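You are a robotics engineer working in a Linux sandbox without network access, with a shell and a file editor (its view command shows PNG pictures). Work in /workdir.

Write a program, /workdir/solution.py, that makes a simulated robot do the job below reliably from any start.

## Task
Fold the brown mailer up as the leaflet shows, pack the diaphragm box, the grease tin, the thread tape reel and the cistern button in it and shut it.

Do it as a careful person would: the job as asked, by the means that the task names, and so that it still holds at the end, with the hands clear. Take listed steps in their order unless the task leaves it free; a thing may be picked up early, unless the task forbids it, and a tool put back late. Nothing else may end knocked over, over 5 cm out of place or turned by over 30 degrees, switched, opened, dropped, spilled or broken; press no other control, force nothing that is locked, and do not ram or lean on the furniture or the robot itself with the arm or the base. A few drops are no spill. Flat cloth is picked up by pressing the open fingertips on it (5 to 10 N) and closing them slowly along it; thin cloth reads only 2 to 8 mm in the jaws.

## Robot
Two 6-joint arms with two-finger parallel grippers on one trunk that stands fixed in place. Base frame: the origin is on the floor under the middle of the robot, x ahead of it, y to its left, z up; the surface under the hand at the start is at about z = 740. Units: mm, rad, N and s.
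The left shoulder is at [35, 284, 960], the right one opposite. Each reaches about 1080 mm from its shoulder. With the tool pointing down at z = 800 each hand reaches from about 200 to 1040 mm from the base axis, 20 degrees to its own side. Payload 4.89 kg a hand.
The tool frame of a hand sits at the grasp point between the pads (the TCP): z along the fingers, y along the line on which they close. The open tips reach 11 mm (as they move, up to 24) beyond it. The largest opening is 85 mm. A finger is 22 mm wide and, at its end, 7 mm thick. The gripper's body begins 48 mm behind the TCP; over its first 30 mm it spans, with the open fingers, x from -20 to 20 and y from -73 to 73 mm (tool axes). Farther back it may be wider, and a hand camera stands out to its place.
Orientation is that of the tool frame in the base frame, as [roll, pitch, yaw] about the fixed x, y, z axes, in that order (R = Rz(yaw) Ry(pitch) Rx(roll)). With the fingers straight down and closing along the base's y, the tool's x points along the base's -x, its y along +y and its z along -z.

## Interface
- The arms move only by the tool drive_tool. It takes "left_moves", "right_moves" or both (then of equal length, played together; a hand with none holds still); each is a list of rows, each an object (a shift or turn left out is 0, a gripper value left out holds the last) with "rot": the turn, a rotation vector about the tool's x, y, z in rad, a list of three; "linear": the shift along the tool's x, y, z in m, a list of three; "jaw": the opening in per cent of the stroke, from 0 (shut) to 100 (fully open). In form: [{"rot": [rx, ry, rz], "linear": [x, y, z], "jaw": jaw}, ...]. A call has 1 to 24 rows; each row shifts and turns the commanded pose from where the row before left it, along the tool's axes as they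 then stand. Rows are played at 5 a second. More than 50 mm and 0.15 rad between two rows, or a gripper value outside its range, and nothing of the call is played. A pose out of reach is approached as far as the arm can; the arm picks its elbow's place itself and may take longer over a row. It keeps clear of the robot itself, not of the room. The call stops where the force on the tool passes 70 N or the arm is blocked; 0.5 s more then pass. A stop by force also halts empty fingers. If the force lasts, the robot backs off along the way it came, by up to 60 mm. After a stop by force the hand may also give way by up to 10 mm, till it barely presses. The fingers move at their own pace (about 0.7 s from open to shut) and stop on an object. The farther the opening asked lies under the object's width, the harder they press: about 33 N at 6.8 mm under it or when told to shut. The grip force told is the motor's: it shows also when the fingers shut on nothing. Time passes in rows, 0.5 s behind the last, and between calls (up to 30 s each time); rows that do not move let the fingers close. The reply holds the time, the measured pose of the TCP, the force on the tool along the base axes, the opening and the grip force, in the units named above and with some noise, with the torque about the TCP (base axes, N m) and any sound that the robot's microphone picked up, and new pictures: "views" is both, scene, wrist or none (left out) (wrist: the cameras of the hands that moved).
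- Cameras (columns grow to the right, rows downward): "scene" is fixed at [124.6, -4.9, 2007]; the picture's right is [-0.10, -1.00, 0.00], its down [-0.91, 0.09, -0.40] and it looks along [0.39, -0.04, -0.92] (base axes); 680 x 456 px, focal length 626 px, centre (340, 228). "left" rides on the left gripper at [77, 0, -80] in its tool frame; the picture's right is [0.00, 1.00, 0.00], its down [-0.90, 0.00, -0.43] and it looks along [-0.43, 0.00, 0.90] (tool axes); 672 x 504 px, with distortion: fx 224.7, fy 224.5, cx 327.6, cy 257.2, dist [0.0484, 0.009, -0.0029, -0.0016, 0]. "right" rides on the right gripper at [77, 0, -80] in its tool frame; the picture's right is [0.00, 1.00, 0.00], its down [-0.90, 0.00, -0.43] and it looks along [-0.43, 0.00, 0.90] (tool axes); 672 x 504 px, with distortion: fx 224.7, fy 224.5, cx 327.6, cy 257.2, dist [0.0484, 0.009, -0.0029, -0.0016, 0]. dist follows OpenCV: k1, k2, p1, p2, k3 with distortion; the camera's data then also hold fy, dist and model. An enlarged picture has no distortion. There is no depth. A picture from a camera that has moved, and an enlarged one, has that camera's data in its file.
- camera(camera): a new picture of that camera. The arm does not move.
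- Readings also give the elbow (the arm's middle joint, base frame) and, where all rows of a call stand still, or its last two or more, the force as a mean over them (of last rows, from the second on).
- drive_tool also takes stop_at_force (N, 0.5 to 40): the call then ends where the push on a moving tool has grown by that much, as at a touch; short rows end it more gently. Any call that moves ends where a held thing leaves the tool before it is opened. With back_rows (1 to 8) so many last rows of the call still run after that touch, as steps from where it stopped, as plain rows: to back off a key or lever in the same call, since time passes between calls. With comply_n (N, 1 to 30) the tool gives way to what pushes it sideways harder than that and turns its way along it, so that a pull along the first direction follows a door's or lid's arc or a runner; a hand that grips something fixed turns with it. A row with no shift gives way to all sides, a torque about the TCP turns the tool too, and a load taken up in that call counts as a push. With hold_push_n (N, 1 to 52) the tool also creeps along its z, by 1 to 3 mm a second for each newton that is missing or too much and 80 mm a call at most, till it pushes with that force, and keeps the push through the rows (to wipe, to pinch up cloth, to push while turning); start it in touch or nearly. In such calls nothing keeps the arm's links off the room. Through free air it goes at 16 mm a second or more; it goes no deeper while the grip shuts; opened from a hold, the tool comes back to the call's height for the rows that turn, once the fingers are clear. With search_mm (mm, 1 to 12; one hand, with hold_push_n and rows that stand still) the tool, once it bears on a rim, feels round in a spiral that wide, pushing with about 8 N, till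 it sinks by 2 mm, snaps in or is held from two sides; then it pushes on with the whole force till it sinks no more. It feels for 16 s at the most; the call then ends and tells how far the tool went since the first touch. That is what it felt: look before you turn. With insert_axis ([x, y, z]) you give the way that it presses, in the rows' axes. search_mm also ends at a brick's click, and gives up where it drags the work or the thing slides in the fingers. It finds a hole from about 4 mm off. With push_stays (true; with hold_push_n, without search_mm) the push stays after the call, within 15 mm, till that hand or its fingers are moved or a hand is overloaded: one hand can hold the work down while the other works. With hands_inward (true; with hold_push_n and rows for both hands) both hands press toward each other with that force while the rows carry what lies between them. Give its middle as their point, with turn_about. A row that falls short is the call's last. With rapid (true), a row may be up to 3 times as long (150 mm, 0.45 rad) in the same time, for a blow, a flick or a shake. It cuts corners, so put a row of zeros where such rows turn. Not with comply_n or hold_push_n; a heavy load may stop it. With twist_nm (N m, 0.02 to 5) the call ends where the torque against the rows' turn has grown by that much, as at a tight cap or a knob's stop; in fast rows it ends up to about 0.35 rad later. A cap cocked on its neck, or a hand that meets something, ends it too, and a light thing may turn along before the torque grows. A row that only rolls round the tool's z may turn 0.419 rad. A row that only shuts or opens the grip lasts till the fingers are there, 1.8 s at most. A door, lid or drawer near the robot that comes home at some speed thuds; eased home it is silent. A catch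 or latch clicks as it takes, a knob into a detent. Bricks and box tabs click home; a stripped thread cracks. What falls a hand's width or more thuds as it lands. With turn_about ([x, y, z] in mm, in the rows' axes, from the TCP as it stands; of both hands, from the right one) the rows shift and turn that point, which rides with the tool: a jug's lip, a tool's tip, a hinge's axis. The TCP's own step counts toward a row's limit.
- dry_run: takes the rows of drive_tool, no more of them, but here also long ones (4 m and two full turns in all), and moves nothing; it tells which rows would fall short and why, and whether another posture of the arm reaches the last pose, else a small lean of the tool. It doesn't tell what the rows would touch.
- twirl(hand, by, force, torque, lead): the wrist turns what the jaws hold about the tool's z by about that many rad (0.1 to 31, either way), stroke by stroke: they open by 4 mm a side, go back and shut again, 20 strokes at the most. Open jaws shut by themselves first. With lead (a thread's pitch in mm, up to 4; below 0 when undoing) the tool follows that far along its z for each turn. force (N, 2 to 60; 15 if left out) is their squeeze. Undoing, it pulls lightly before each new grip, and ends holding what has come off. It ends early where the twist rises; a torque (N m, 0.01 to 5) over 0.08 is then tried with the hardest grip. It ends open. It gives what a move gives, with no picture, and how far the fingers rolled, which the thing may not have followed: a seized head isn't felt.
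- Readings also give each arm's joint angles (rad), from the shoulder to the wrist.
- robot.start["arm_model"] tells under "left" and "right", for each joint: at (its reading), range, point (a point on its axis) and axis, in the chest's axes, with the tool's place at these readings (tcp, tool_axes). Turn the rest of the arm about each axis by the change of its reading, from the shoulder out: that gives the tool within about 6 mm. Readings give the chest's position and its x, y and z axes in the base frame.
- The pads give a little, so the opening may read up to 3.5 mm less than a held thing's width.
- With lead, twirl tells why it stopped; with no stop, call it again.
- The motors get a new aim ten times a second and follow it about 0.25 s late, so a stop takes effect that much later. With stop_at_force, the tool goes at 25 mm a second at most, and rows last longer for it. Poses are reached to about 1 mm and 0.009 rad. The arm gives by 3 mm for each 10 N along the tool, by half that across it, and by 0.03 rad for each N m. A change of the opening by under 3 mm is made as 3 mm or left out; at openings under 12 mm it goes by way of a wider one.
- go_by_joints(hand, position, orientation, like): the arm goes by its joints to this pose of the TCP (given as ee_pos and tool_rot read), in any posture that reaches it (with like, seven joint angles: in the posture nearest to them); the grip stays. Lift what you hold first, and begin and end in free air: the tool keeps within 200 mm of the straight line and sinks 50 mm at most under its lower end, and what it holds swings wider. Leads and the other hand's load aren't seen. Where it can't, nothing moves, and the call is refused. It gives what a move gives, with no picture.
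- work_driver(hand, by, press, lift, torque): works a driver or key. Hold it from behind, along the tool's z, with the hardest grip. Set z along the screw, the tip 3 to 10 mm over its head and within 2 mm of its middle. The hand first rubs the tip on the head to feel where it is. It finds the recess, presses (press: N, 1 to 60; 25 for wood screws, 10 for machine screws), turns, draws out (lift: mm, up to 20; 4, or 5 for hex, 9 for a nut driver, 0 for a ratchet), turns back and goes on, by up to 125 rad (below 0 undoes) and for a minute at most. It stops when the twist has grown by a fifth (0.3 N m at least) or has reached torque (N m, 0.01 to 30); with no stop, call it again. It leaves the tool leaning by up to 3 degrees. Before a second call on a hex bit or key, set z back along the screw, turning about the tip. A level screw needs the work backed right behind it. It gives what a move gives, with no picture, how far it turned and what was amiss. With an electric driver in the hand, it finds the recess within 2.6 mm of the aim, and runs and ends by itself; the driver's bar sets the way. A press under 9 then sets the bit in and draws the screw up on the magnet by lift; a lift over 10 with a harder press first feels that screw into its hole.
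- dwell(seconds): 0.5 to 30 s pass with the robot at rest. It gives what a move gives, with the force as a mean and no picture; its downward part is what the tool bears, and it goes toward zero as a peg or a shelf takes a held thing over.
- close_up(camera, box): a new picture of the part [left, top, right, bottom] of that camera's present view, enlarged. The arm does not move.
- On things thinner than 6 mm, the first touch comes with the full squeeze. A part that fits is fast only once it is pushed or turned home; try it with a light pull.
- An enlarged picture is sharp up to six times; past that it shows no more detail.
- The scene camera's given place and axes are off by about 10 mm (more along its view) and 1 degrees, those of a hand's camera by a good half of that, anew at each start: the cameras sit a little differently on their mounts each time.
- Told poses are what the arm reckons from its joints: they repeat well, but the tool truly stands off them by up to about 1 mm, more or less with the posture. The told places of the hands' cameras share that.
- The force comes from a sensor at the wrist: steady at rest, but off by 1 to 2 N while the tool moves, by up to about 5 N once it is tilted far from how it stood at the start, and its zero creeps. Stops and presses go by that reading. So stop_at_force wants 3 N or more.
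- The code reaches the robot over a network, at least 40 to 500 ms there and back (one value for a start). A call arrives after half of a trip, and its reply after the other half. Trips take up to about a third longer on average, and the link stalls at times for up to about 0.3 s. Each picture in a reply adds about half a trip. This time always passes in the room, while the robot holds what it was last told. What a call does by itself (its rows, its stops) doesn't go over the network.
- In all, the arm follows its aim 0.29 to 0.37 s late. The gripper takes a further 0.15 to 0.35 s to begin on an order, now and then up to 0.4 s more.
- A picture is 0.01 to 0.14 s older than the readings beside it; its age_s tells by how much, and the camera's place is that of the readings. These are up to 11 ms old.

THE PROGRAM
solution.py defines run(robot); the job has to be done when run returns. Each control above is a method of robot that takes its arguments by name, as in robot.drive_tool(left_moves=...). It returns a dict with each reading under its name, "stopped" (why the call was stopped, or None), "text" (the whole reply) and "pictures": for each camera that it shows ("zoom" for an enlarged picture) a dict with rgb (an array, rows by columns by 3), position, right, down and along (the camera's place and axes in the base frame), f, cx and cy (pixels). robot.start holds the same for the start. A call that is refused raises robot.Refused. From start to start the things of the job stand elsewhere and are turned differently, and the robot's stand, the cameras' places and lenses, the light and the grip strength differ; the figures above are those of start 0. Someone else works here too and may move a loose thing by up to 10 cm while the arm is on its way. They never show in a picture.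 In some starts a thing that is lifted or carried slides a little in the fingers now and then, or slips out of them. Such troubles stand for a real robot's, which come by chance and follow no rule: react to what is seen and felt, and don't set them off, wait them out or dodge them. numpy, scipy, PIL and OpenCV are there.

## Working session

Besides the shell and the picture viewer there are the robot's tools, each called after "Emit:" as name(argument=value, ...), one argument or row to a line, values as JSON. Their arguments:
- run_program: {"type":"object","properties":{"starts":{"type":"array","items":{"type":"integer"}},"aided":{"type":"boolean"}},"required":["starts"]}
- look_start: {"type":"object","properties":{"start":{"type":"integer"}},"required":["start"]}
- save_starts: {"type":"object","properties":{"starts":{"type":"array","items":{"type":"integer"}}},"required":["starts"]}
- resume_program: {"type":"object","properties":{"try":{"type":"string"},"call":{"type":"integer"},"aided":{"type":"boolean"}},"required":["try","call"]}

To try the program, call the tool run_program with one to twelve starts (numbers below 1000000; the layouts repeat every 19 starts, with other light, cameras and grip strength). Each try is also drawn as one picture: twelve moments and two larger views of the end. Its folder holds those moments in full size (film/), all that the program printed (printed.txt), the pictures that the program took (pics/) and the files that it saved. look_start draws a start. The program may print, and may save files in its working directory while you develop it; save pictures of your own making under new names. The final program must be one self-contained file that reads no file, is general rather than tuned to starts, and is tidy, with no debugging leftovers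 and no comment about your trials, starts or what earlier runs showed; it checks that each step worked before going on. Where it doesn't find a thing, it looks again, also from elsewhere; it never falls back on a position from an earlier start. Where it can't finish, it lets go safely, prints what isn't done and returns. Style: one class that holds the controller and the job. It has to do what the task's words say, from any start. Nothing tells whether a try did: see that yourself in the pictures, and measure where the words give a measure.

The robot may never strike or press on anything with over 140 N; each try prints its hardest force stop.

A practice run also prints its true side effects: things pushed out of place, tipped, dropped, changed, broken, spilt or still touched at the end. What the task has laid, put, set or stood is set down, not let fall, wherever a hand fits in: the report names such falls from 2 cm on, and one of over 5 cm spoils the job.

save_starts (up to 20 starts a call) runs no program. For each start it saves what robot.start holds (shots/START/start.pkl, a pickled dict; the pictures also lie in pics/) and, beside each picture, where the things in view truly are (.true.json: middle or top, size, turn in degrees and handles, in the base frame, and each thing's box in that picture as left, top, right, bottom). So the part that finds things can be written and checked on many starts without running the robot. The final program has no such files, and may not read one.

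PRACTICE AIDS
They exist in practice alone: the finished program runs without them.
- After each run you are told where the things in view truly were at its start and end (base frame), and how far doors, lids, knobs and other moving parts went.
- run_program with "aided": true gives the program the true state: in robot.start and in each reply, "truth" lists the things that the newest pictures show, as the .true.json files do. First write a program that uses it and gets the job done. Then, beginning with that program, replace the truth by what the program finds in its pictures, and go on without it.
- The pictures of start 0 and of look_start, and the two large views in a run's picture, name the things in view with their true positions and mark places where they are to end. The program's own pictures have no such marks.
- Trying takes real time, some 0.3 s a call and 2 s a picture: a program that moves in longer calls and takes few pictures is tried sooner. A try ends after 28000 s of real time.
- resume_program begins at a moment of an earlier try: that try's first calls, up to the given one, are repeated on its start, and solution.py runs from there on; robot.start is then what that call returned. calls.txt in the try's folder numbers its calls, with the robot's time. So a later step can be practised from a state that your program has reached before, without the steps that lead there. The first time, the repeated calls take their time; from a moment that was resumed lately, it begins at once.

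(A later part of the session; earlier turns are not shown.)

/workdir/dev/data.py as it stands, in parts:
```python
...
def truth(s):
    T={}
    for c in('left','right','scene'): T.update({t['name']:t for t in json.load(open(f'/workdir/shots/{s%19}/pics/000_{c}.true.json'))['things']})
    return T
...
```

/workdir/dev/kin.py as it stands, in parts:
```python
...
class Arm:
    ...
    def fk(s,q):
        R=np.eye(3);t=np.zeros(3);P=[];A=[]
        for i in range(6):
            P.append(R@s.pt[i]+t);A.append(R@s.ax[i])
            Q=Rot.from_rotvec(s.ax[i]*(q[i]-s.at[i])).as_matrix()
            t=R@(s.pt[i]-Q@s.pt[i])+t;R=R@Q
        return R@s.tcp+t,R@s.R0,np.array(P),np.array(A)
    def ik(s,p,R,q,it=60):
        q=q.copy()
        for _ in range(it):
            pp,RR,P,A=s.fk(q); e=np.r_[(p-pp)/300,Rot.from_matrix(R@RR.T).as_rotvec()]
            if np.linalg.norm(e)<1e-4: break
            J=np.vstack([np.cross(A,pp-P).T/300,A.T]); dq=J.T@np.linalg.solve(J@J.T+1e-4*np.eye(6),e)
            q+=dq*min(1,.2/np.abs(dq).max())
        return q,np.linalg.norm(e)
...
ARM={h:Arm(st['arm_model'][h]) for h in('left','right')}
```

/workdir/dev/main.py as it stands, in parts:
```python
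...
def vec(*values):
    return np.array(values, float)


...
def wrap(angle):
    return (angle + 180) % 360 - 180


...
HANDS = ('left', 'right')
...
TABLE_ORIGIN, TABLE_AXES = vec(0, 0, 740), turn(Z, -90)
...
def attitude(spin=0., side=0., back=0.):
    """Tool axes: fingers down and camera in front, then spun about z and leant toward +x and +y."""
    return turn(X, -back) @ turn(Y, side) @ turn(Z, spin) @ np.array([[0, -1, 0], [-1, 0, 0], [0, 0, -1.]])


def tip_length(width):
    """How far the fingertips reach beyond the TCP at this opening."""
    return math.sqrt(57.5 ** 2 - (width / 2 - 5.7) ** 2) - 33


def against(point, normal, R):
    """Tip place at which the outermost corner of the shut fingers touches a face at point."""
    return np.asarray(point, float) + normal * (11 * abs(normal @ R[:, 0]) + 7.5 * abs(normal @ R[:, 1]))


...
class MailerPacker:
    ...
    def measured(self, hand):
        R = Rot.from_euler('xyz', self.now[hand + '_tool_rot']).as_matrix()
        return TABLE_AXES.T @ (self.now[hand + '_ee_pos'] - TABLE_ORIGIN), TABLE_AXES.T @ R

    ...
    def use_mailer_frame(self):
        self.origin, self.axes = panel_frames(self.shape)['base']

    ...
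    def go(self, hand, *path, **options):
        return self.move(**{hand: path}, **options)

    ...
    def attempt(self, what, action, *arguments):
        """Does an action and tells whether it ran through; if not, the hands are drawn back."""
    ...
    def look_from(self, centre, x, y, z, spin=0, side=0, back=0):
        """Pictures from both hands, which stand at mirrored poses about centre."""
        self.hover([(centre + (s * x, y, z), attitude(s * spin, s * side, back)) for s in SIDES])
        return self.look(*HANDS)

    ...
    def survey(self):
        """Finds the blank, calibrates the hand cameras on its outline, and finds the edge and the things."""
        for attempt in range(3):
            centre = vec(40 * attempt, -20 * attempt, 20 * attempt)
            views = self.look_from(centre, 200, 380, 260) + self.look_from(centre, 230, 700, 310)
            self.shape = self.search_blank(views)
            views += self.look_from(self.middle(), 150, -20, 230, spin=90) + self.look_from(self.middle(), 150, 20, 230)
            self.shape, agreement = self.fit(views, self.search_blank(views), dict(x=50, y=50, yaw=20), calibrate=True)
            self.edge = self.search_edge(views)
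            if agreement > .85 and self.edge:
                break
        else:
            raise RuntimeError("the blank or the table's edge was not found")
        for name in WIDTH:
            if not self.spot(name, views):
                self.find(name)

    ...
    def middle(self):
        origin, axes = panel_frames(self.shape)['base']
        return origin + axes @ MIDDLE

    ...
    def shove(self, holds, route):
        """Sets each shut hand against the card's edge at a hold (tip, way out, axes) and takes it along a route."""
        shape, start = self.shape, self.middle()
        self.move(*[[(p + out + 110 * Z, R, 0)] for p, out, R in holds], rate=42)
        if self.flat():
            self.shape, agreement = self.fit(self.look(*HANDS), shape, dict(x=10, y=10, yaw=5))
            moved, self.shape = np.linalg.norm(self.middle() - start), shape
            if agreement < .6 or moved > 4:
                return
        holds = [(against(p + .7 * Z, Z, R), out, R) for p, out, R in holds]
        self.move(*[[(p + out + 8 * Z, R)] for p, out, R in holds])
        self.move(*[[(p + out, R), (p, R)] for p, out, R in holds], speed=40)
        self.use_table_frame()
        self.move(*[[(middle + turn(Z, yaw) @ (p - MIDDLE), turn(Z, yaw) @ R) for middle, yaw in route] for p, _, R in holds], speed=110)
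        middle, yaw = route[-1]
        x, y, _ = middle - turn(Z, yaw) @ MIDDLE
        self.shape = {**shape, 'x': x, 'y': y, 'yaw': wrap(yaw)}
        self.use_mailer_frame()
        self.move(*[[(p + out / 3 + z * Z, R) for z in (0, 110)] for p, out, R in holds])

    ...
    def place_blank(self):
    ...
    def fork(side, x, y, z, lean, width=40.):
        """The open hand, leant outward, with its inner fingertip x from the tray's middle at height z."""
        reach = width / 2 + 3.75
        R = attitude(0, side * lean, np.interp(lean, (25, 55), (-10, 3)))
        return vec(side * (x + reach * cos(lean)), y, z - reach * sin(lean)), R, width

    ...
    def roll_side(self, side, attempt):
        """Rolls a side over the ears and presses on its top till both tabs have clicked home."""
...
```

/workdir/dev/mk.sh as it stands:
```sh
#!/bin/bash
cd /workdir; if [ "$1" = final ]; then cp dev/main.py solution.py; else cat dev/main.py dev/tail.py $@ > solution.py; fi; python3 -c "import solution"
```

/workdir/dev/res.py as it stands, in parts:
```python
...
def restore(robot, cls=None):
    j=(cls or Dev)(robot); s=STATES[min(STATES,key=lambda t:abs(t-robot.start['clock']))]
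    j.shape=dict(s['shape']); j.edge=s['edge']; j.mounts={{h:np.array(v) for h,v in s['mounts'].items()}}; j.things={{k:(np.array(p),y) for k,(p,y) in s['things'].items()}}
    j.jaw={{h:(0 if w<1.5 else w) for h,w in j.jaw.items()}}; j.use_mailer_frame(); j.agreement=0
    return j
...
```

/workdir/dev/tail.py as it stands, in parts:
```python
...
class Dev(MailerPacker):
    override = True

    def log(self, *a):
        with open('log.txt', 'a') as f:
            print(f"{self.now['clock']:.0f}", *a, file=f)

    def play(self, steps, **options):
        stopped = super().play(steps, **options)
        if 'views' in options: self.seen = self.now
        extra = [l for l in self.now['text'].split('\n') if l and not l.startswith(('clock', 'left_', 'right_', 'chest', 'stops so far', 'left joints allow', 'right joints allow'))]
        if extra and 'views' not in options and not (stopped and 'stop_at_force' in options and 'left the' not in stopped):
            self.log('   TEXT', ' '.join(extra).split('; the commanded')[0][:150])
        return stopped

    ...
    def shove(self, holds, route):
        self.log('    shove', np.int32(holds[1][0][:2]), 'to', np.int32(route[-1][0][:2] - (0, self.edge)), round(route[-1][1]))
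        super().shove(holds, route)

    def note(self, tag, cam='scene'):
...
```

```bash
cd /workdir/runs; for s in 32 20 22; do echo "== $s"; grep -n -E "shove|observe|survey|turn_blank|park" 044_start$s/log.txt | head -24 | cut -c1-130; done
```

```text
== 32
1:22 survey edge 471.0 L4 q=0.94 (-148,274.4,-180.0) err -0.3,1.4,0.0
2:22 park grease tin
6:53 park thread tape reel
10:86   observe L9 q=0.99 (-148,274.8,-180.0) err -0.1,1.8,0.0
11:86 turn_blank
12:86     shove [-150  -65] to [-50 150] 88
13:112   observe L11 q=0.99 (14,267.2,135.5) err -0.2,1.2,-0.5
14:112 turn_blank
15:112     shove [-150  -65] to [-50 150] 87
16:139   observe L13 q=0.98 (37,193.0,99.1) err 0.2,2.0,0.1
17:139 turn_blank
18:139     shove [150 -65] to [-50 150] 30
19:157   observe L15 q=0.98 (37,192.4,99.0) err -0.0,1.4,-0.0
20:157 turn_blank
21:157     shove [150 -65] to [-50 150] 30
22:169   observe L17 q=0.98 (37,192.4,99.0) err 0.3,1.4,-0.0
23:169 turn_blank
24:169     shove [150 -65] to [-50 150] 30
25:183   observe L19 q=0.98 (37,192.5,99.0) err 0.2,1.5,0.0
26:183 turn_blank
27:183     shove [150 -65] to [-50 150] 30
28:196   observe L21 q=0.98 (37,192.4,99.0) err 0.3,1.4,-0.0
29:196 turn_blank
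30:196     shove [150 -65] to [-50 150] 30
== 20
1:19 survey edge 569.5 L4 q=0.96 (228,115.5,-15.7) err -1.1,-0.0,0.3
2:19 park diaphragm box
6:49 park grease tin
10:77 park thread tape reel
14:105   observe L11 q=0.98 (228,115.6,-15.7) err -1.0,0.1,0.3
15:105 turn_blank
16:105     shove [150 -65] to [-50 131] 0
18:126   observe L13 q=0.98 (132,91.1,-23.0) err -0.4,-0.4,-0.0
19:126 turn_blank
20:126     shove [150 -65] to [-50 131] 0
21:151   observe L15 q=0.98 (-17,59.5,0.4) err -0.6,-0.0,0.4
22:151 turn_blank
23:151     shove [150  65] to [-50 131] 0
24:168   observe L17 q=0.98 (-33,62.9,-3.1) err -0.5,0.4,-0.1
25:168 turn_blank
26:168     shove [150 -65] to [-50 131] 0
27:184   observe L19 q=0.98 (-45,58.8,0.8) err -1.1,0.3,-0.2
34:256   observe L20 q=0.97 (-46,57.8,1.2) err -1.1,0.3,0.2 back=99 LBE=-43/-43 RBE=-43/-43 RWn=13/14
39:291   observe L21 q=0.96 (-46,57.8,1.1) err -1.0,0.3,0.1 back=87 LBE=-43/-43 RBE=-43/-43 RWn=-14/-13
43:332   observe L22 q=0.98 (-46,60.3,2.6) err -0.8,-0.2,-0.4 front=97 back=87 LFE=-45 LBE=-43/-43 RFE=-45 RBE=-43/-43 RWn=-14/-13
46:373   observe L23 q=0.98 (-46,60.6,2.6) err -0.8,0.1,-0.4 front=91 back=87 LFE=-46 LBE=-43/-43 RFE=90 RBE=90/89 RWn=-14/-13
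49:418   observe L24 q=0.98 (-46,60.7,2.6) err -1.1,-0.8,-0.4 front=90 back=86 LFE=90 LBE=90/90 RFE=90 RBE=90/89 RWn=-14/-13
51:437   observe L25 q=0.98 (-46,16.5,-0.1) err -1.1,0.0,-0.1 front=91 back=86 LFE=90 LBE=90/89 RFE=90 RBE=90/89 RWn=-14/-13
58:488   observe L26 q=0.99 (-46,17.7,0.1) err -1.5,0.2,0.1 front=91 back=89 LFE=90 LBE=90/89 RFE=90 RBE=90/90 RWn=-14/-13 RW=90/8
== 22
1:18 survey edge 469.5 L4 q=0.98 (-26,289.7,78.2) err -0.3,0.2,0.2
2:18 park diaphragm box
6:47 park grease tin
10:75   observe L9 q=0.98 (-26,289.8,78.2) err -0.3,0.3,0.2
11:75 turn_blank
12:75     shove [150 -65] to [-50 150] 29
13:96   observe L11 q=0.98 (-10,218.3,74.1) err -1.1,-0.2,0.1
14:96 turn_blank
15:96     shove [150 -65] to [-50 150] 30
16:117   observe L13 q=0.98 (18,151.8,65.1) err -1.3,0.3,0.1
17:117 turn_blank
18:117     shove [150 -65] to [-50 150] 33
19:137   observe L15 q=0.97 (12,103.9,50.4) err -0.4,0.4,0.4
20:137 turn_blank
21:137     shove [150  65] to [-50 131] 0
22:156   observe L17 q=0.98 (-51,60.7,-1.6) err -0.4,0.2,0.4
23:156     shove [174  63] to [-49 131] 0
24:170   observe L19 q=0.99 (-50,57.0,-0.2) err -0.7,0.5,-0.2
31:239   observe L20 q=0.97 (-50,55.6,0.1) err -0.4,0.1,0.1 back=100 LBE=-44/-44 RBE=-44/-44 RWn=13/14
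36:273   observe L21 q=0.98 (-50,56.0,0.2) err -1.1,0.5,0.2 back=87 LBE=-44/-44 RBE=-44/-44 RWn=-13/-13
40:310   observe L22 q=1.00 (-50,58.3,1.5) err -1.2,-0.2,-0.5 front=97 back=87 LFE=-45 LBE=-44/-44 RFE=-45 RBE=-44/-44 RWn=-13/-13
43:353   observe L23 q=1.00 (-50,58.3,1.5) err -1.0,-0.2,-0.5 front=90 back=87 LFE=-45 LBE=-44/-44 RFE=90 RBE=90/88 RWn=-13/-13
46:395   observe L24 q=1.00 (-50,58.9,1.6) err -1.0,0.4,-0.4 front=88 back=87 LFE=90 LBE=90/90 RFE=90 RBE=90/88 RWn=-13/-13
48:414   observe L25 q=1.00 (-49,16.7,-0.1) err -1.3,0.2,-0.1 front=90 back=87 LFE=90 LBE=90/89 RFE=90 RBE=90/88 RWn=-13/-13
```

```bash
cd /workdir/runs; for s in 26 27; do echo "== $s"; grep -n -A14 "stow diaphragm" 044_start$s/log.txt | head -40 | cut -c1-160; done
```

```text
== 26
57:523 stow diaphragm box
58-528     spot diap L23 0.87 [-350  290    0] err [-0. -0.  0.] 
59-541     spot diap L24 0.39 NOT SEEN err None 
60-541 find diaphragm box
61-553     spot diap L26 0.87 [-302  338    0] err [-0. -0.  0.] 
62-574     down diap [ 0.  -0.4  1.2]
63-584     spot diap L28 0.89 [-93  94   3] err [-1.  0.  0.] 
64-584 stow grease tin
65-589     spot grea L29 0.92 [-376  135    0] err [-1.  0.  0.] 
66-609     down grea [-0.3 -0.7  0.9]
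67-618     spot grea L31 0.91 [-94  94  22] err [-1.  0.  0.] 
68-618 stow thread tape reel
69-622     spot thre L32 0.93 [237 169   0] err [-1.  1.  0.] 
70-642     down thre [-0.1 -0.3  1.1]
71-651     spot thre L34 0.90 [-25  94   3] err [-2.  1.  0.] 
== 27
81:619 stow diaphragm box
82-619 park diaphragm box
83-624     spot diap L32 0.91 [-265  428    0] err [-0. -1.  0.] 
84-629     spot diap L33 0.90 [-264  428    0] err [0. 0. 0.] 
85-646     down diap [-0.6  0.1  1.7]
86-648     spot diap L34 0.90 [-410  289    0] err [-1. -0.  0.] 
87-659     spot diap L36 0.00 NOT SEEN err None 
88-659 find diaphragm box
89:664 stow diaphragm box
90-671     spot diap L38 0.88 [-410  289    0] err [-1. -0.  0.] 
91-690     down diap [0.3 0.1 1.4]
92-698     spot diap L40 0.90 [-88  93   3] err [-0. -0.  0.] 
93-698 stow grease tin
94-702     spot grea L41 0.94 [-340  218    0] err [-1.  0.  0.] 
95-720     down grea [-0.1 -1.4  0.6]
96-727     spot grea L43 0.93 [-88  91  22] err [-0.  0.  0.] 
97-727 stow thread tape reel
98-731     spot thre L44 0.93 [346  74   0] err [1. 0. 0.] 
99-748     down thre [-0.6 -0.3  0.6]
100-756     spot thre L46 0.89 [-19  93   3] err [ 0. -0.  0.] 
101-756 stow cistern button
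102-761     spot cist L47 0.92 [383 244   0] err [0. 1. 0.] 
103-778     down cist [ 0.6 -0.6  1.8]
```

```bash
cd /workdir/runs; for s in 20 27 29; do echo "== $s"; awk '/roll_side -1/{f=1} f{print} /slide_tray 90/{if(f)exit}' 044_start$s/log.txt | cut -c1-210; done
```

```text
== 20
488 roll_side -1 0
494     press r 33 30N z=-9.3 clicks 0
512 [wing] (-45,20,741) 0 0 BW=91 FW=90 LFE=92 RBE=90 RFE=90 RIW=88 RLWn=-13 ROW=89 RWT=91 | 1,-1,-1 -2,-3,30
523 [lifted] (-45,20,741) 0 0 BW=91 LBE=90 LFE=92 LIW=12 LOW=91 LWT=48 RBE=90 RIW=88 ROW=89 RWT=91 | -2,-1,1 -2,-3,30
528    TEXT stopped in row 1 (right hand): the force on the tool passed its limit at 70 N (the readings are from after the stop)
528 ERROR in roll_side stopped in row 1 (right hand): the force on the tool passed its limit at 70 N (the readings are from after the stop); the commanded pose is now the me
528 WITHDRAW
544    REALIGN right 3.2 0.3
545   observe L27 q=0.97 (-51,19.4,-0.3) err -1.7,-0.1,-0.3 front=92 back=91 LFE=90 LBE=90/89 LWn=-11/-12 LW=51/50 LT=32/52 LL=55/33 RFE=90 RBE=90/90 RWn=-14/-13 RW=90 RT=90/92 RL=90
545     OVERRIDE LL LT
545 roll_side -1 1
551     press r 33 31N z=-8.6 clicks 0
555 [lifted] (-49,20,741) 0 0 LBE=89 LFE=89 LIW=33 LLWn=-12 LOW=79 LWT=55 RBE=90 RIW=87 ROW=89 RWT=92 | -1,-1,2 -4,-8,31
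570    TEXT heard: click, click
581    TEXT stopped in row 3 (left hand): the held thing left the tool
584 [seated] (-47,18,741) 2 0 BW=91 FW=90 LFE=89 LIW=58 LLWn=-12 LWT=54 RBE=90 RIW=87 ROW=89 RWT=92 | -0,-0,-0 5,-8,34
591     press l 32 28N z=37.8 clicks 2
604   observe L28 q=0.97 (-48,18.8,2.3) err -0.9,0.3,0.3 front=91 back=90 LFE=90 LBE=90/90 LWn=-11/-12 LW=52 LT=43/51 LL=63/58 RFE=90 RBE=90/90 RWn=-13/-13 RW=91/89 RT=90/92 RL=90
604 roll_side -1 2
610     press r 33 30N z=-8.0 clicks 2
613 [lifted] (-47,20,741) 2 0 BW=90 LBE=90 LFE=92 LIW=58 LOW=75 LWT=52 RBE=90 RIW=87 ROW=89 RWT=92 | -0,-2,-0 -5,-7,30
626    TEXT heard: click, click
629 [seated] (-47,20,741) 2 0 BW=90 FW=90 LFE=90 LIW=98 LOW=90 LWT=81 RBE=90 RIW=87 ROW=89 RWT=92 | -0,-0,-1 -5,-5,30
637     press l 32 30N z=38.2 clicks 4
650   observe L29 q=0.97 (-46,19.6,2.5) err -1.0,0.1,0.5 front=91 back=91 LFE=90 LBE=90/90 LWn=-11/-12 LW=90 LT=90/90 LL=90 RFE=90 RBE=90/90 RWn=-13/-13 RW=90/89 RT=90/92 RL=90/87
650 slide_tray 90
== 27
502 roll_side -1 0
507     press r 33 30N z=-8.8 clicks 0
524 [wing] (-49,20,741) 0 0 BW=90 FW=90 LFE=91 RBE=90 RFE=90 RIW=90 RLWn=-13 ROW=89 RWT=90 | 2,1,-0 -1,-3,30
535 [lifted] (-49,20,741) 0 0 BW=90 LBE=90 LFE=91 LIW=12 LOW=91 LWT=49 RFE=90 RIW=90 ROW=89 RWT=90 | -1,1,1 -1,-1,30
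539    TEXT stopped in row 1 (right hand): the force on the tool passed its limit at 70 N (the readings are from after the stop)
539 ERROR in roll_side stopped in row 1 (right hand): the force on the tool passed its limit at 70 N (the readings are from after the stop); the commanded pose is now the me
539 WITHDRAW
554    REALIGN right 3.6 1.0
556   observe L29 q=0.97 (-53,19.9,0.1) err -0.2,0.4,0.1 front=91 back=91 LFE=90 LBE=90/89 LWn=-11/-12 LW=51/50 LT=32/53 LL=55/32 RFE=90 RBE=90/90 RWn=-12/-13 RW=89 RT=90/90 RL=90
556     OVERRIDE LL LT
556 roll_side -1 1
561     press r 33 30N z=-9.0 clicks 0
566 [lifted] (-53,20,741) 0 0 LBE=89 LFE=89 LIW=32 LOW=77 LWT=53 RBE=90 RFE=90 RIW=89 ROW=89 RWT=90 | 1,1,0 -0,-5,31
580 [seated] (-54,22,741) 0 0 BW=90 FW=90 LFE=90 LIW=100 LOW=90 LWT=79 RFE=90 RIW=89 ROW=89 RWT=90 | 1,-0,1 -3,-3,29
586    TEXT heard: click, click
587     press l 32 30N z=38.1 clicks 2
599   observe L30 q=0.98 (-53,21.2,0.1) err -0.6,-0.3,0.1 front=90 back=90 LFE=90 LBE=90/90 LWn=-11/-12 LW=90/89 LT=90/90 LL=90 RFE=90 RBE=90/90 RWn=-13/-13 RW=89/89 RT=90/90 RL=90
599 slide_tray 90
== 29
579 roll_side -1 0
585     press r 33 32N z=-8.7 clicks 0
604 [wing] (-42,18,741) 0 0 BW=91 FW=90 LBE=93 RBE=90 RFE=90 RIW=89 RLWn=-12 ROW=89 RWT=90 | -1,-0,-0 -1,-3,32
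616 [lifted] (-42,18,741) 0 0 LBE=92 LFE=91 LIW=12 LOW=91 LWT=50 RBE=90 RFE=90 RIW=89 ROW=89 RWT=90 | -3,-1,2 -1,-2,32
621    TEXT stopped in row 1 (right hand): the force on the tool passed its limit at 70 N (the readings are from after the stop)
621 ERROR in roll_side stopped in row 1 (right hand): the force on the tool passed its limit at 70 N (the readings are from after the stop); the commanded pose is now the me
621 WITHDRAW
639    REALIGN right 4.3 0.4
640   observe L31 q=0.98 (-43,19.7,-0.5) err 0.8,0.7,0.5 front=91 back=91 LFE=90 LBE=90/89 LWn=-11/-12 LW=50/50 LT=33/54 LL=55/32 RFE=90 RBE=90/90 RWn=-13/-12 RW=90 RT=90/92 RL=90
640     OVERRIDE LL LT
640 roll_side -1 1
647     press r 33 32N z=-8.6 clicks 0
652 [lifted] (-44,19,741) 0 0 LBE=89 LFE=89 LIW=32 LOW=79 LWT=54 RBE=90 RFE=90 RIW=88 ROW=89 RWT=92 | -3,0,1 -1,-4,33
668 [seated] (-44,19,741) 0 0 BW=91 LFE=90 LIW=100 LOW=90 LWT=80 RBE=90 RFE=90 RIW=88 ROW=89 RWT=91 | -0,-1,-0 -2,-2,32
675    TEXT heard: click, click
677     press l 32 31N z=38.8 clicks 2
691   observe L32 q=0.98 (-42,20.3,-0.5) err 1.4,1.3,-0.5 front=90 back=91 LFE=90 LBE=90/90 LWn=-11/-12 LW=89/89 LT=90/92 LL=90 RFE=90 RBE=90/90 RWn=-13/-12 RW=90/89 RT=90/91 RL=90
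691 slide_tray 90
```

```bash
cd /workdir/runs; awk '$2>519 && $2<536' 044_start20/calls.txt | cut -c1-330; ls 044_start20; ls 044_start20/film; grep -n -i "stop" 044_start20/printed.txt | cut -c1-600
```

```text
243 521.1 s drive_tool
244 523.2 s drive_tool
245 523.5 s camera
246 526.5 s drive_tool
247 527.6 s drive_tool
248 529.5 s drive_tool
249 532.5 s drive_tool
250 535.8 s drive_tool
calls.txt
film
film.png
log.txt
observed.pkl
pics
printed.txt
solution.py
00_0s.png
01_38s.png
02_64s.png
03_100s.png
04_156s.png
05_227s.png
06_286s.png
07_400s.png
08_555s.png
09_728s.png
10_808s.png
11_923s.png
1:Rolling the left side: stopped in row 1 (right hand): the force on the tool passed its limit at 70 N (the readings are from after the stop); the commanded pose is now the measured one
```

```bash
cd /workdir/dev; cat kin.py | head -70; cat ghost.py | head -80
```

```text
import pickle,numpy as np
from scipy.spatial.transform import Rotation as Rot
class Arm:
    def __init__(s,m):
        k=[0,1,3,4,5,6]; s.at=np.array(m['at'])[k]; s.rng=np.array(m['range'])[k]
        s.pt=np.array(m['point'])[k]+[0,0,960]; s.ax=np.array(m['axis'])[k]; s.ax/=np.linalg.norm(s.ax,axis=1)[:,None]
        s.tcp=np.array(m['tcp'])+[0,0,960]; s.R0=np.array(m['tool_axes']).T
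    def fk(s,q):
        R=np.eye(3);t=np.zeros(3);P=[];A=[]
        for i in range(6):
            P.append(R@s.pt[i]+t);A.append(R@s.ax[i])
            Q=Rot.from_rotvec(s.ax[i]*(q[i]-s.at[i])).as_matrix()
            t=R@(s.pt[i]-Q@s.pt[i])+t;R=R@Q
        return R@s.tcp+t,R@s.R0,np.array(P),np.array(A)
    def ik(s,p,R,q,it=60):
        q=q.copy()
        for _ in range(it):
            pp,RR,P,A=s.fk(q); e=np.r_[(p-pp)/300,Rot.from_matrix(R@RR.T).as_rotvec()]
            if np.linalg.norm(e)<1e-4: break
            J=np.vstack([np.cross(A,pp-P).T/300,A.T]); dq=J.T@np.linalg.solve(J@J.T+1e-4*np.eye(6),e)
            q+=dq*min(1,.2/np.abs(dq).max())
        return q,np.linalg.norm(e)
st=pickle.load(open('/workdir/shots/0/start.pkl','rb'))
ARM={h:Arm(st['arm_model'][h]) for h in('left','right')}
"""Runs main's whole job on the IK ghost with perfect sight, for the 19 layouts."""
import sys,io,contextlib,traceback; from reach import Ghost; from data import truth; from main import *
EDGE={0:370,1:570,2:420,3:470,4:420,5:420,6:470,7:520,8:570,9:420,10:520,11:420,12:420,13:470,14:420,15:470,16:420,17:420,18:520}
class G(Ghost):
    class Refused(Exception): pass
    def where(s):
        return '>'.join([f'{f.name}' for f in traceback.extract_stack() if f.filename.endswith('main.py') and f.name not in('play','move','go','grip','press','attempt','unpin','work','<lambda>','achieve','hover')][-2:])
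class J(MailerPacker):
    def look(s,*h): s.robot.t+=1.5; return []
    def search_blank(s,v): return dict(s.shape or s.s0)
    def search_edge(s,v): return s.e0
    def recognise(s,v,r):
        for names,_ in r:
            for n in np.ravel(names):
                if n in('back','front') or n.split()[-1] in('wall','top','lining'): s.shape[str(n)]=90.
        s.clicks=2; return True
    def fit(s,v,sh,*a,**k): return dict(sh),1
    def spot(s,n,v,c=None,span=None):
        s.things.setdefault(n,s.t0[n]); return True
    def grip(s,h,w): super().grip(h,w); s.robot.t+=1; return w+7
    def check_held(s,*a): pass
    def stow(s,n):
        super().stow(n)
        if abs(s.tip('left')[0][0])<100 or abs(s.tip('right')[0][0])<100: s.things[n]=(s.origin+s.axes@s.slot(n),90)
    def park(s,n): a=s.things[n][0]; super().park(n); s.log.append(f'{n[:4]}{np.int32(a-(WORK_X,s.edge,0))[:2]}>{np.int32(s.things[n][0]-(WORK_X,s.edge,0))[:2]}')
    def shove(s,h,r): s.log.append(f'shove{r[-1][1]:.0f}'); super().shove(h,r)
    def draw_blank_in(s): s.log.append('DRAW'); super().draw_blank_in(); s.shape['y']-=45
    def press(s,h,p,f): R=s.tip(h)[1]; s.go(h,(against(p,Z,R)-5*Z,R)); s.robot.t+=1.2
for n in eval(sys.argv[1]):
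    T=truth(n); g=G(); j=J(g); j.log=[]; t=T['brown mailer']; to=lambda c:TABLE_AXES.T@(vec(*c)*(1,1,0))
    p=to(t['centre']); j.s0={**dict.fromkeys(PANELS,0.),'x':p[0],'y':p[1],'yaw':wrap(t['yaw']+90.)}; j.e0=EDGE[n]; j.t0={k:(to(T[k]['centre']),T[k]['yaw']+90) for k in WIDTH}
    print(n,EDGE[n],end=' '); j.work(); print('   t',round(g.t),*j.log); g.report(reach=8,jm=int(sys.argv[2]),sing=12,low=30)
```

```bash
cd /workdir/dev; cat > /tmp/armdist.py <<'E'
import sys; sys.path.insert(0,'/workdir/dev')
from kin import *; from main import *
np.set_printoptions(suppress=True,precision=0,linewidth=150)
def pose(h,tip,R,w,edge):
    p=tip+vec(-48,edge+18,0)-R[:,2]*tip_length(w)
    A=ARM[h]; q,e=A.ik(TABLE_ORIGIN+TABLE_AXES@p,TABLE_AXES@R,A.at,300)
    pp,RR,P,ax=A.fk(q)
    return np.degrees(q),(np.vstack([P,pp])-TABLE_ORIGIN)@TABLE_AXES-vec(-48,edge+18,0),ax@TABLE_AXES
for edge in (420,570):
  for side in (-1,1):
    work,other=HANDS[::-side]
    post=attitude(-side*45,-side*16,-9)
    q,P,ax=pose(other,vec(-side*38,4,-9),post,0,edge); print(edge,side,'pin',q); print(P[2:].T)
    for x,z,lean in ((56,32,8),(72,13,-5)):
        t,R,w=MailerPacker.fork(side,x,0,z,lean); q,P,ax=pose(work,t,R,w,edge); print(' fork',lean,q); print(P[2:].T)
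E
python3 /tmp/armdist.py
```

```text
420 -1 pin [ 30.  33. 125. 173.  81. -15.]
[[ 346.  270.  160.   84.   45.]
 [-185.  -55. -119.  -21.    0.]
 [ 578.  217.  217.  149.   14.]]
 fork 8 [ 19.  19. 137. 167.  86.  19.]
[[-321. -268. -148. -102.  -83.]
 [-251.  -97. -138.  -28.   -4.]
 [ 623.  266.  266.  189.   51.]]
 fork -5 [ 25.  22. 133. 161.  99.  25.]
[[-301. -229. -114.  -81.  -94.]
 [-239.  -83. -136.  -29.   -4.]
 [ 615.  263.  262.  177.   37.]]
420 1 pin [ 19.  28. 135. 177.  78. -26.]
[[-300. -263. -143.  -84.  -45.]
 [-192.  -86. -128.  -21.    0.]
 [ 596.  220.  220.  149.   14.]]
 fork 8 [ 31.  24. 126. 163.  88.  30.]
[[ 373.  275.  166.  102.   83.]
 [-230.  -65. -130.  -28.   -4.]
 [ 607.  265.  265.  189.   51.]]
 fork -5 [ 35.  27. 121. 154. 100.  35.]
[[ 352.  234.  130.   81.   94.]
 [-224.  -55. -127.  -28.   -4.]
 [ 599.  265.  265.  177.   37.]]
570 -1 pin [ 23.  41. 105. 160.  79. -22.]
[[ 353.  266.  149.   84.   45.]
 [-277.  -75. -125.  -21.    0.]
 [ 543.  219.  219.  149.   14.]]
 fork 8 [ 14.  30. 116. 157.  85.  14.]
[[-316. -263. -140. -102.  -83.]
 [-326. -111. -141.  -28.   -4.]
 [ 590.  267.  267.  189.   51.]]
 fork -5 [ 18.  32. 113. 153.  98.  18.]
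[[-295. -224. -103.  -81.  -94.]
 [-316. -100. -140.  -29.   -4.]
 [ 580.  261.  261.  177.   37.]]
570 1 pin [ 14.  36. 115. 163.  77. -31.]
[[-305. -258. -135.  -84.  -45.]
 [-287. -100. -131.  -21.    0.]
 [ 564.  222.  222.  149.   14.]]
 fork 8 [ 23.  34. 107. 154.  87.  23.]
[[ 368.  271.  155.  102.   83.]
 [-311.  -86. -135.  -28.   -4.]
 [ 571.  266.  266.  189.   51.]]
 fork -5 [ 27.  37. 103. 146.  99.  27.]
[[ 347.  231.  118.   81.   94.]
 [-304.  -77. -134.  -28.   -4.]
 [ 561.  263.  263.  177.   37.]]
```

View /workdir/runs/044_start20/film/08_555s.png

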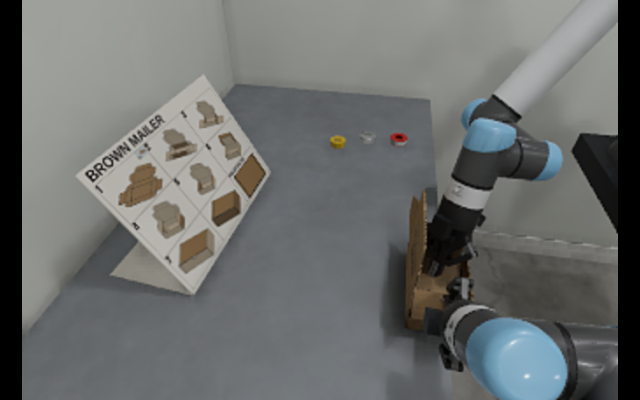

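```bash
cd /workdir/dev; cat > /tmp/body.py <<'E'

class T(Dev):
    verbose=False
    def play(self, steps, **o):
        s=super().play(steps, **o)
        if self.verbose:
            self.log('     F', {h:len(v) for h,v in steps.items()}, *[f"{h[0]}: f={np.round(self.axes.T@TABLE_AXES.T@self.now[h+'_force'])} tq={np.round(self.now[h+'_torque'],1)} tcp={np.round(self.axes.T@(self.measured(h)[0]-self.origin),1)} w={self.now[h+'_grip_width']}" for h in HANDS])
            if s: self.log(self.now['text'])
        return s
    def seat_lining(self, side):
        self.verbose=True
        hand, up = HANDS[side > 0], attitude(back=-10)
        self.note('lifted', hand)
        path = (57, 56, 32), (56, 44, 20), (56, 32, 8), (57, 14, 0), (72, 13, -5)
        self.go(hand, *[self.fork(side, x, 0, z, lean) for x, z, lean in path], speed=50)
        self.note('a', 'left'); self.note('b','right'); self.note('c')
        self.go(hand, ((side * 91, 0, 14), up, 22), speed=30)
        self.note('a', 'left'); self.note('b','right')
        raise SystemError
def run(robot):
    j=restore(robot,T)
    try: j.roll_side(-1,0)
    except (SystemError,RuntimeError) as e: print(e)
E
python3 res.py 044_start20 488 /tmp/body.py
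```

```text
044_start20 call 228 t 487.9
```

Emit:
resume_program(
  try="044_start20",
  call=228,
  aided=true,
)

```text
start 20: the program ran to its end; ended at 530 s after 24 calls; force stops 0; side effects: kit box is still touched; kit box left inner is still touched; picture: runs/045_start20/film.png
truly, at the start (base frame, mm): brown mailer middle [685.0, -229.0, 741.0], turned -106.0 degrees; diaphragm box middle [701.0, 196.0, 749.0], turned 27.0 degrees; brown mailer inside top [689.0, -230.0, 743.0], turned -106.0 degrees; grease tin middle [916.0, -53.0, 749.0], turned -158.0 degrees; thread tape reel middle [690.0, -480.0, 748.0], turned -83.0 degrees; cistern button middle [772.0, -492.0, 749.0], turned 54.0 degrees; brown mailer left inner wall middle [731.0, -63.0, 741.0], turned to 0.0 degrees (shut 90.0, open 0.0); brown mailer left front ear middle [640.0, -97.0, 741.0], turned to -0.0 degrees (shut 90.0, open 0.0); brown mailer left wall top middle [724.0, -89.0, 741.0], turned to 0.0 degrees (shut 90.0, open 0.0); brown mailer left outer wall middle [717.0, -116.0, 741.0], turned to -0.0 degrees (shut 90.0, open 0.0); brown mailer right front ear middle [578.0, -317.0, 741.0], turned to -0.0 degrees (shut 90.0, open 0.0); brown mailer left back ear middle [792.0, -140.0, 741.0], turned to 0.0 degrees (shut 90.0, open 0.0); brown mailer right inner wall middle [638.0, -394.0, 741.0], turned to 0.0 degrees (shut 90.0, open 0.0); brown mailer right wall top middle [646.0, -368.0, 741.0], turned to 0.0 degrees (shut 90.0, open 0.0); brown mailer right outer wall middle [653.0, -342.0, 741.0], turned to -0.0 degrees (shut 90.0, open 0.0); brown mailer front wall middle [608.0, -207.0, 741.0], turned to 0.0 degrees (shut 90.0, open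 0.0)
truly, at the end (base frame, mm): brown mailer middle [589.0, 47.0, 741.0], turned -90.0 degrees; diaphragm box middle [700.0, 339.0, 749.0], turned 0.0 degrees; brown mailer inside top [593.0, 47.0, 743.0], turned -90.0 degrees; grease tin middle [859.0, -450.0, 749.0], turned -173.0 degrees; thread tape reel middle [678.0, -501.0, 748.0], turned -83.0 degrees; cistern button middle [772.0, -492.0, 749.0], turned 54.0 degrees; brown mailer left wall top middle [589.0, 138.0, 790.0], turned to 86.9 degrees (shut 90.0, open 0.0); brown mailer left inner wall middle [589.0, 127.0, 768.0], turned to 76.6 degrees (shut 90.0, open 0.0); brown mailer left outer wall middle [589.0, 141.0, 766.0], turned to 88.5 degrees (shut 90.0, open 0.0); brown mailer left front ear middle [558.0, 137.0, 764.0], turned to 89.4 degrees (shut 90.0, open 0.0); brown mailer right inner wall middle [589.0, -40.0, 766.0], turned to 88.4 degrees (shut 90.0, open 0.0); brown mailer right outer wall middle [589.0, -47.0, 766.0], turned to 89.4 degrees (shut 90.0, open 0.0); brown mailer right wall top middle [589.0, -43.0, 789.0], turned to 90.8 degrees (shut 90.0, open 0.0); brown mailer right front ear middle [557.0, -43.0, 764.0], turned to 89.5 degrees (shut 90.0, open 0.0); brown mailer front wall middle [533.0, 47.0, 765.0], turned to 90.3 degrees (shut 90.0, open 0.0); brown mailer back wall middle [645.0, 47.0, 766.0], turned to 90.8 degrees (shut 90.0, open 0.0)
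truly, parts that move: brown mailer left inner wall turns from 90 (shut) to 0 (open) degrees: 0 at the start, 0 to 76.6 on the way, 76.6 at the end; brown mailer left front ear turns from 90 (shut) to 0 (open) degrees: -0 at the start, -78.8 to 161.3 on the way, 89.4 at the end; brown mailer left wall top turns from 90 (shut) to 0 (open) degrees: 0 at the start, -0.6 to 97.8 on the way, 86.9 at the end; brown mailer left outer wall turns from 90 (shut) to 0 (open) degrees: -0 at the start, -0.1 to 90.6 on the way, 88.5 at the end; brown mailer right front ear turns from 90 (shut) to 0 (open) degrees: -0 at the start, -78.8 to 161.9 on the way, 89.5 at the end; brown mailer left back ear turns from 90 (shut) to 0 (open) degrees: 0 at the start, -77.8 to 157.3 on the way, 89.4 at the end; brown mailer right inner wall turns from 90 (shut) to 0 (open) degrees: 0 at the start, 0 to 110.2 on the way, 88.4 at the end; brown mailer right wall top turns from 90 (shut) to 0 (open) degrees: 0 at the start, 0 to 97.2 on the way, 90.8 at the end
```

```bash
cd /workdir/runs/045_start20; cat log.txt | cut -c1-260; ls pics
```

```text
488 roll_side -1 0
494     press r 33 32N z=-9.8 clicks 0
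512 [wing] (-45,20,741) 0 0 BW=91 FW=90 LFE=92 RBE=90 RFE=90 RIW=88 RLWn=-13 ROW=89 RWT=91 | 1,-1,-1 -2,-4,32
523 [lifted] (-45,20,741) 0 0 LBE=90 LFE=92 LIW=12 LOW=91 LWT=49 RBE=90 RFE=90 RIW=88 ROW=89 RWT=91 | -2,-0,1 -2,-3,31
526      F {'left': 10} l: f=[11. -0. -1.] tq=[-0.3  0.1  0.1] tcp=[-89.7  -4.3  37.6] w=41.6 r: f=[-3. -3. 31.] tq=[-0.2 -0.  -0.1] tcp=[43.4  1.2 28.4] w=0.0
526 [a] (-45,20,741) 0 0 LBE=89 LFE=89 LIW=61 LOW=89 LWT=98 RBE=90 RFE=90 RIW=88 ROW=89 RWT=91 | 11,-0,-1 -3,-3,31
526 [b] (-45,20,741) 0 0 LBE=89 LFE=89 LIW=61 LOW=89 LWT=98 RBE=90 RFE=90 RIW=88 ROW=89 RWT=91 | 11,-0,-1 -3,-3,31
526 [c] (-45,20,741) 0 0 BW=91 FW=90 LFE=89 LIW=61 LOW=89 LWT=97 RFE=90 RIW=88 ROW=89 RWT=91 | 11,-0,-1 -3,-3,31
529      F {'left': 1} l: f=[10.  1.  0.] tq=[-0.2 -0.   0.1] tcp=[-87.5  -3.9  38.8] w=23.2 r: f=[-6. -2. 31.] tq=[-0.1 -0.  -0.1] tcp=[42.1  1.5 28.2] w=0.0
529 [a] (-47,20,741) 0 0 BW=91 FW=90 LFE=89 LIW=76 LOW=88 LWT=87 RFE=90 RIW=88 ROW=89 RWT=91 | 10,1,0 -6,-2,31
529 [b] (-47,20,741) 0 0 BW=91 FW=90 LFE=89 LIW=76 LOW=88 LWT=87 RFE=90 RIW=88 ROW=89 RWT=91 | 10,1,0 -6,-2,31
529 ERROR in roll_side 
283_left.json
283_left.png
288_left.json
288_left.png
291_left.json
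291_left.png
292_right.json
292_right.png
293_scene.json
293_scene.png
295_left.json
295_left.png
296_right.json
296_right.png
```

```bash
cd /workdir/dev
python3 - <<'E'
from data import truth
from main import *
EDGE={0:370,1:570,2:420,3:470,4:420,5:420,6:470,7:520,8:570,9:420,10:520,11:420,12:420,13:470,14:420,15:470,16:420,17:420,18:520}
for n in range(19):
    t=truth(n)['brown mailer']; print(n,EDGE[n],int(-t['centre'][1]),int(t['centre'][0]-EDGE[n]),round(wrap(t['yaw']+90)),end=' | ')
E
python3 - <<'E'
import re
p='/workdir/dev/main.py'; s=open(p).read()
s=s.replace("""            if agreement < .6 or moved > 4:
                return
        holds = [(against(p + .7 * Z, Z, R), out, R) for p, out, R in holds]""","""            if agreement < .35 or moved > 10:
                return
        holds = [(against(p - .5 * Z, Z, R), out, R) for p, out, R in holds]""")
s=s.replace("for p, _, R in holds], speed=110)","for p, _, R in holds], speed=80)")
s=s.replace("""            views += self.look_from(self.middle(), 150, -20, 230, spin=90) + self.look_from(self.middle(), 150, 20, 230)
""","""            for pose in (150, -20, 230, 90), (150, 20, 230), (150, -40, 110):
                views += self.look_from(self.middle(), *pose)
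""")
s=s.replace("""        self.go(hand, ((side * 91, 0, 14), up, 22), speed=30)
""","""        self.go(hand, *[((side * (85.5 + width / 4), 0, 14), up, width) for width in range(37, 21, -3)], speed=30)
""")
s=s.replace("""        for attempt in range(3):
            self.use_mailer_frame()
            self.attempt(what, action, attempt)""","""        for attempt in range(4):
            self.use_mailer_frame()
            self.attempt(what, action, attempt)""")
open(p,'w').write(s)
p='/workdir/dev/tail.py'; s=open(p).read()
s=s.replace("override = True","override = False")
s=s.replace("""        stopped = super().play(steps, **options)
""","""        before = self.now
        stopped = super().play(steps, **options)
        if stopped and 'limit' in stopped:
            for r in before, self.now:
                self.log('   SPIKE', r['clock'], *[f"{h[0]} f={np.round(r[h + '_force'])} p={np.round(r[h + '_ee_pos'], 1)} w={r[h + '_grip_width']}" for h in HANDS])
            self.log(self.now['text'][:700])
""")
s=s.replace("""        super().shove(holds, route)
""","""        self.shoving = True
        super().shove(holds, route)
        self.shoving = False

    def move(self, *a, **k):
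        r = super().move(*a, **k)
        if getattr(self, 'shoving', False) and k.get('speed') in (40, 80):
            self.log('      f', *[f"{np.int32(np.round(TABLE_AXES.T @ self.now[h + '_force']))} z={self.measured(h)[0][2] - 24.2:.1f}" for h in HANDS])
        return r
""")
open(p,'w').write(s)
E
cat > /tmp/body.py <<'E'

def run(robot):
    j=Dev(robot); j.survey(); j.place_blank()
E
./mk.sh /tmp/body.py
```

```text
0 370 -37 165 -14 | 1 570 229 115 -16 | 2 420 -23 147 32 | 3 470 -26 289 78 | 4 420 13 274 -117 | 5 420 -55 316 155 | 6 470 -110 189 14 | 7 520 -99 205 -25 | 8 570 122 208 167 | 9 420 -46 151 21 | 10 520 -157 243 165 | 11 420 -57 192 0 | 12 420 -6 205 -43 | 13 470 -148 274 -180 | 14 420 -13 116 7 | 15 470 -53 182 135 | 16 420 -69 248 -117 | 17 420 138 185 -38 | 18 520 -37 136 14 | 
```

```bash
cd /workdir/dev; sed -i 's/for width in range(37, 21, -3)\]/for width in np.linspace(36.4, 22, 5)]/' main.py; ./mk.sh /tmp/body.py; grep -n "36.4" main.py
```

```text
992:        self.go(hand, *[((side * (85.5 + width / 4), 0, 14), up, width) for width in np.linspace(36.4, 22, 5)], speed=30)
```

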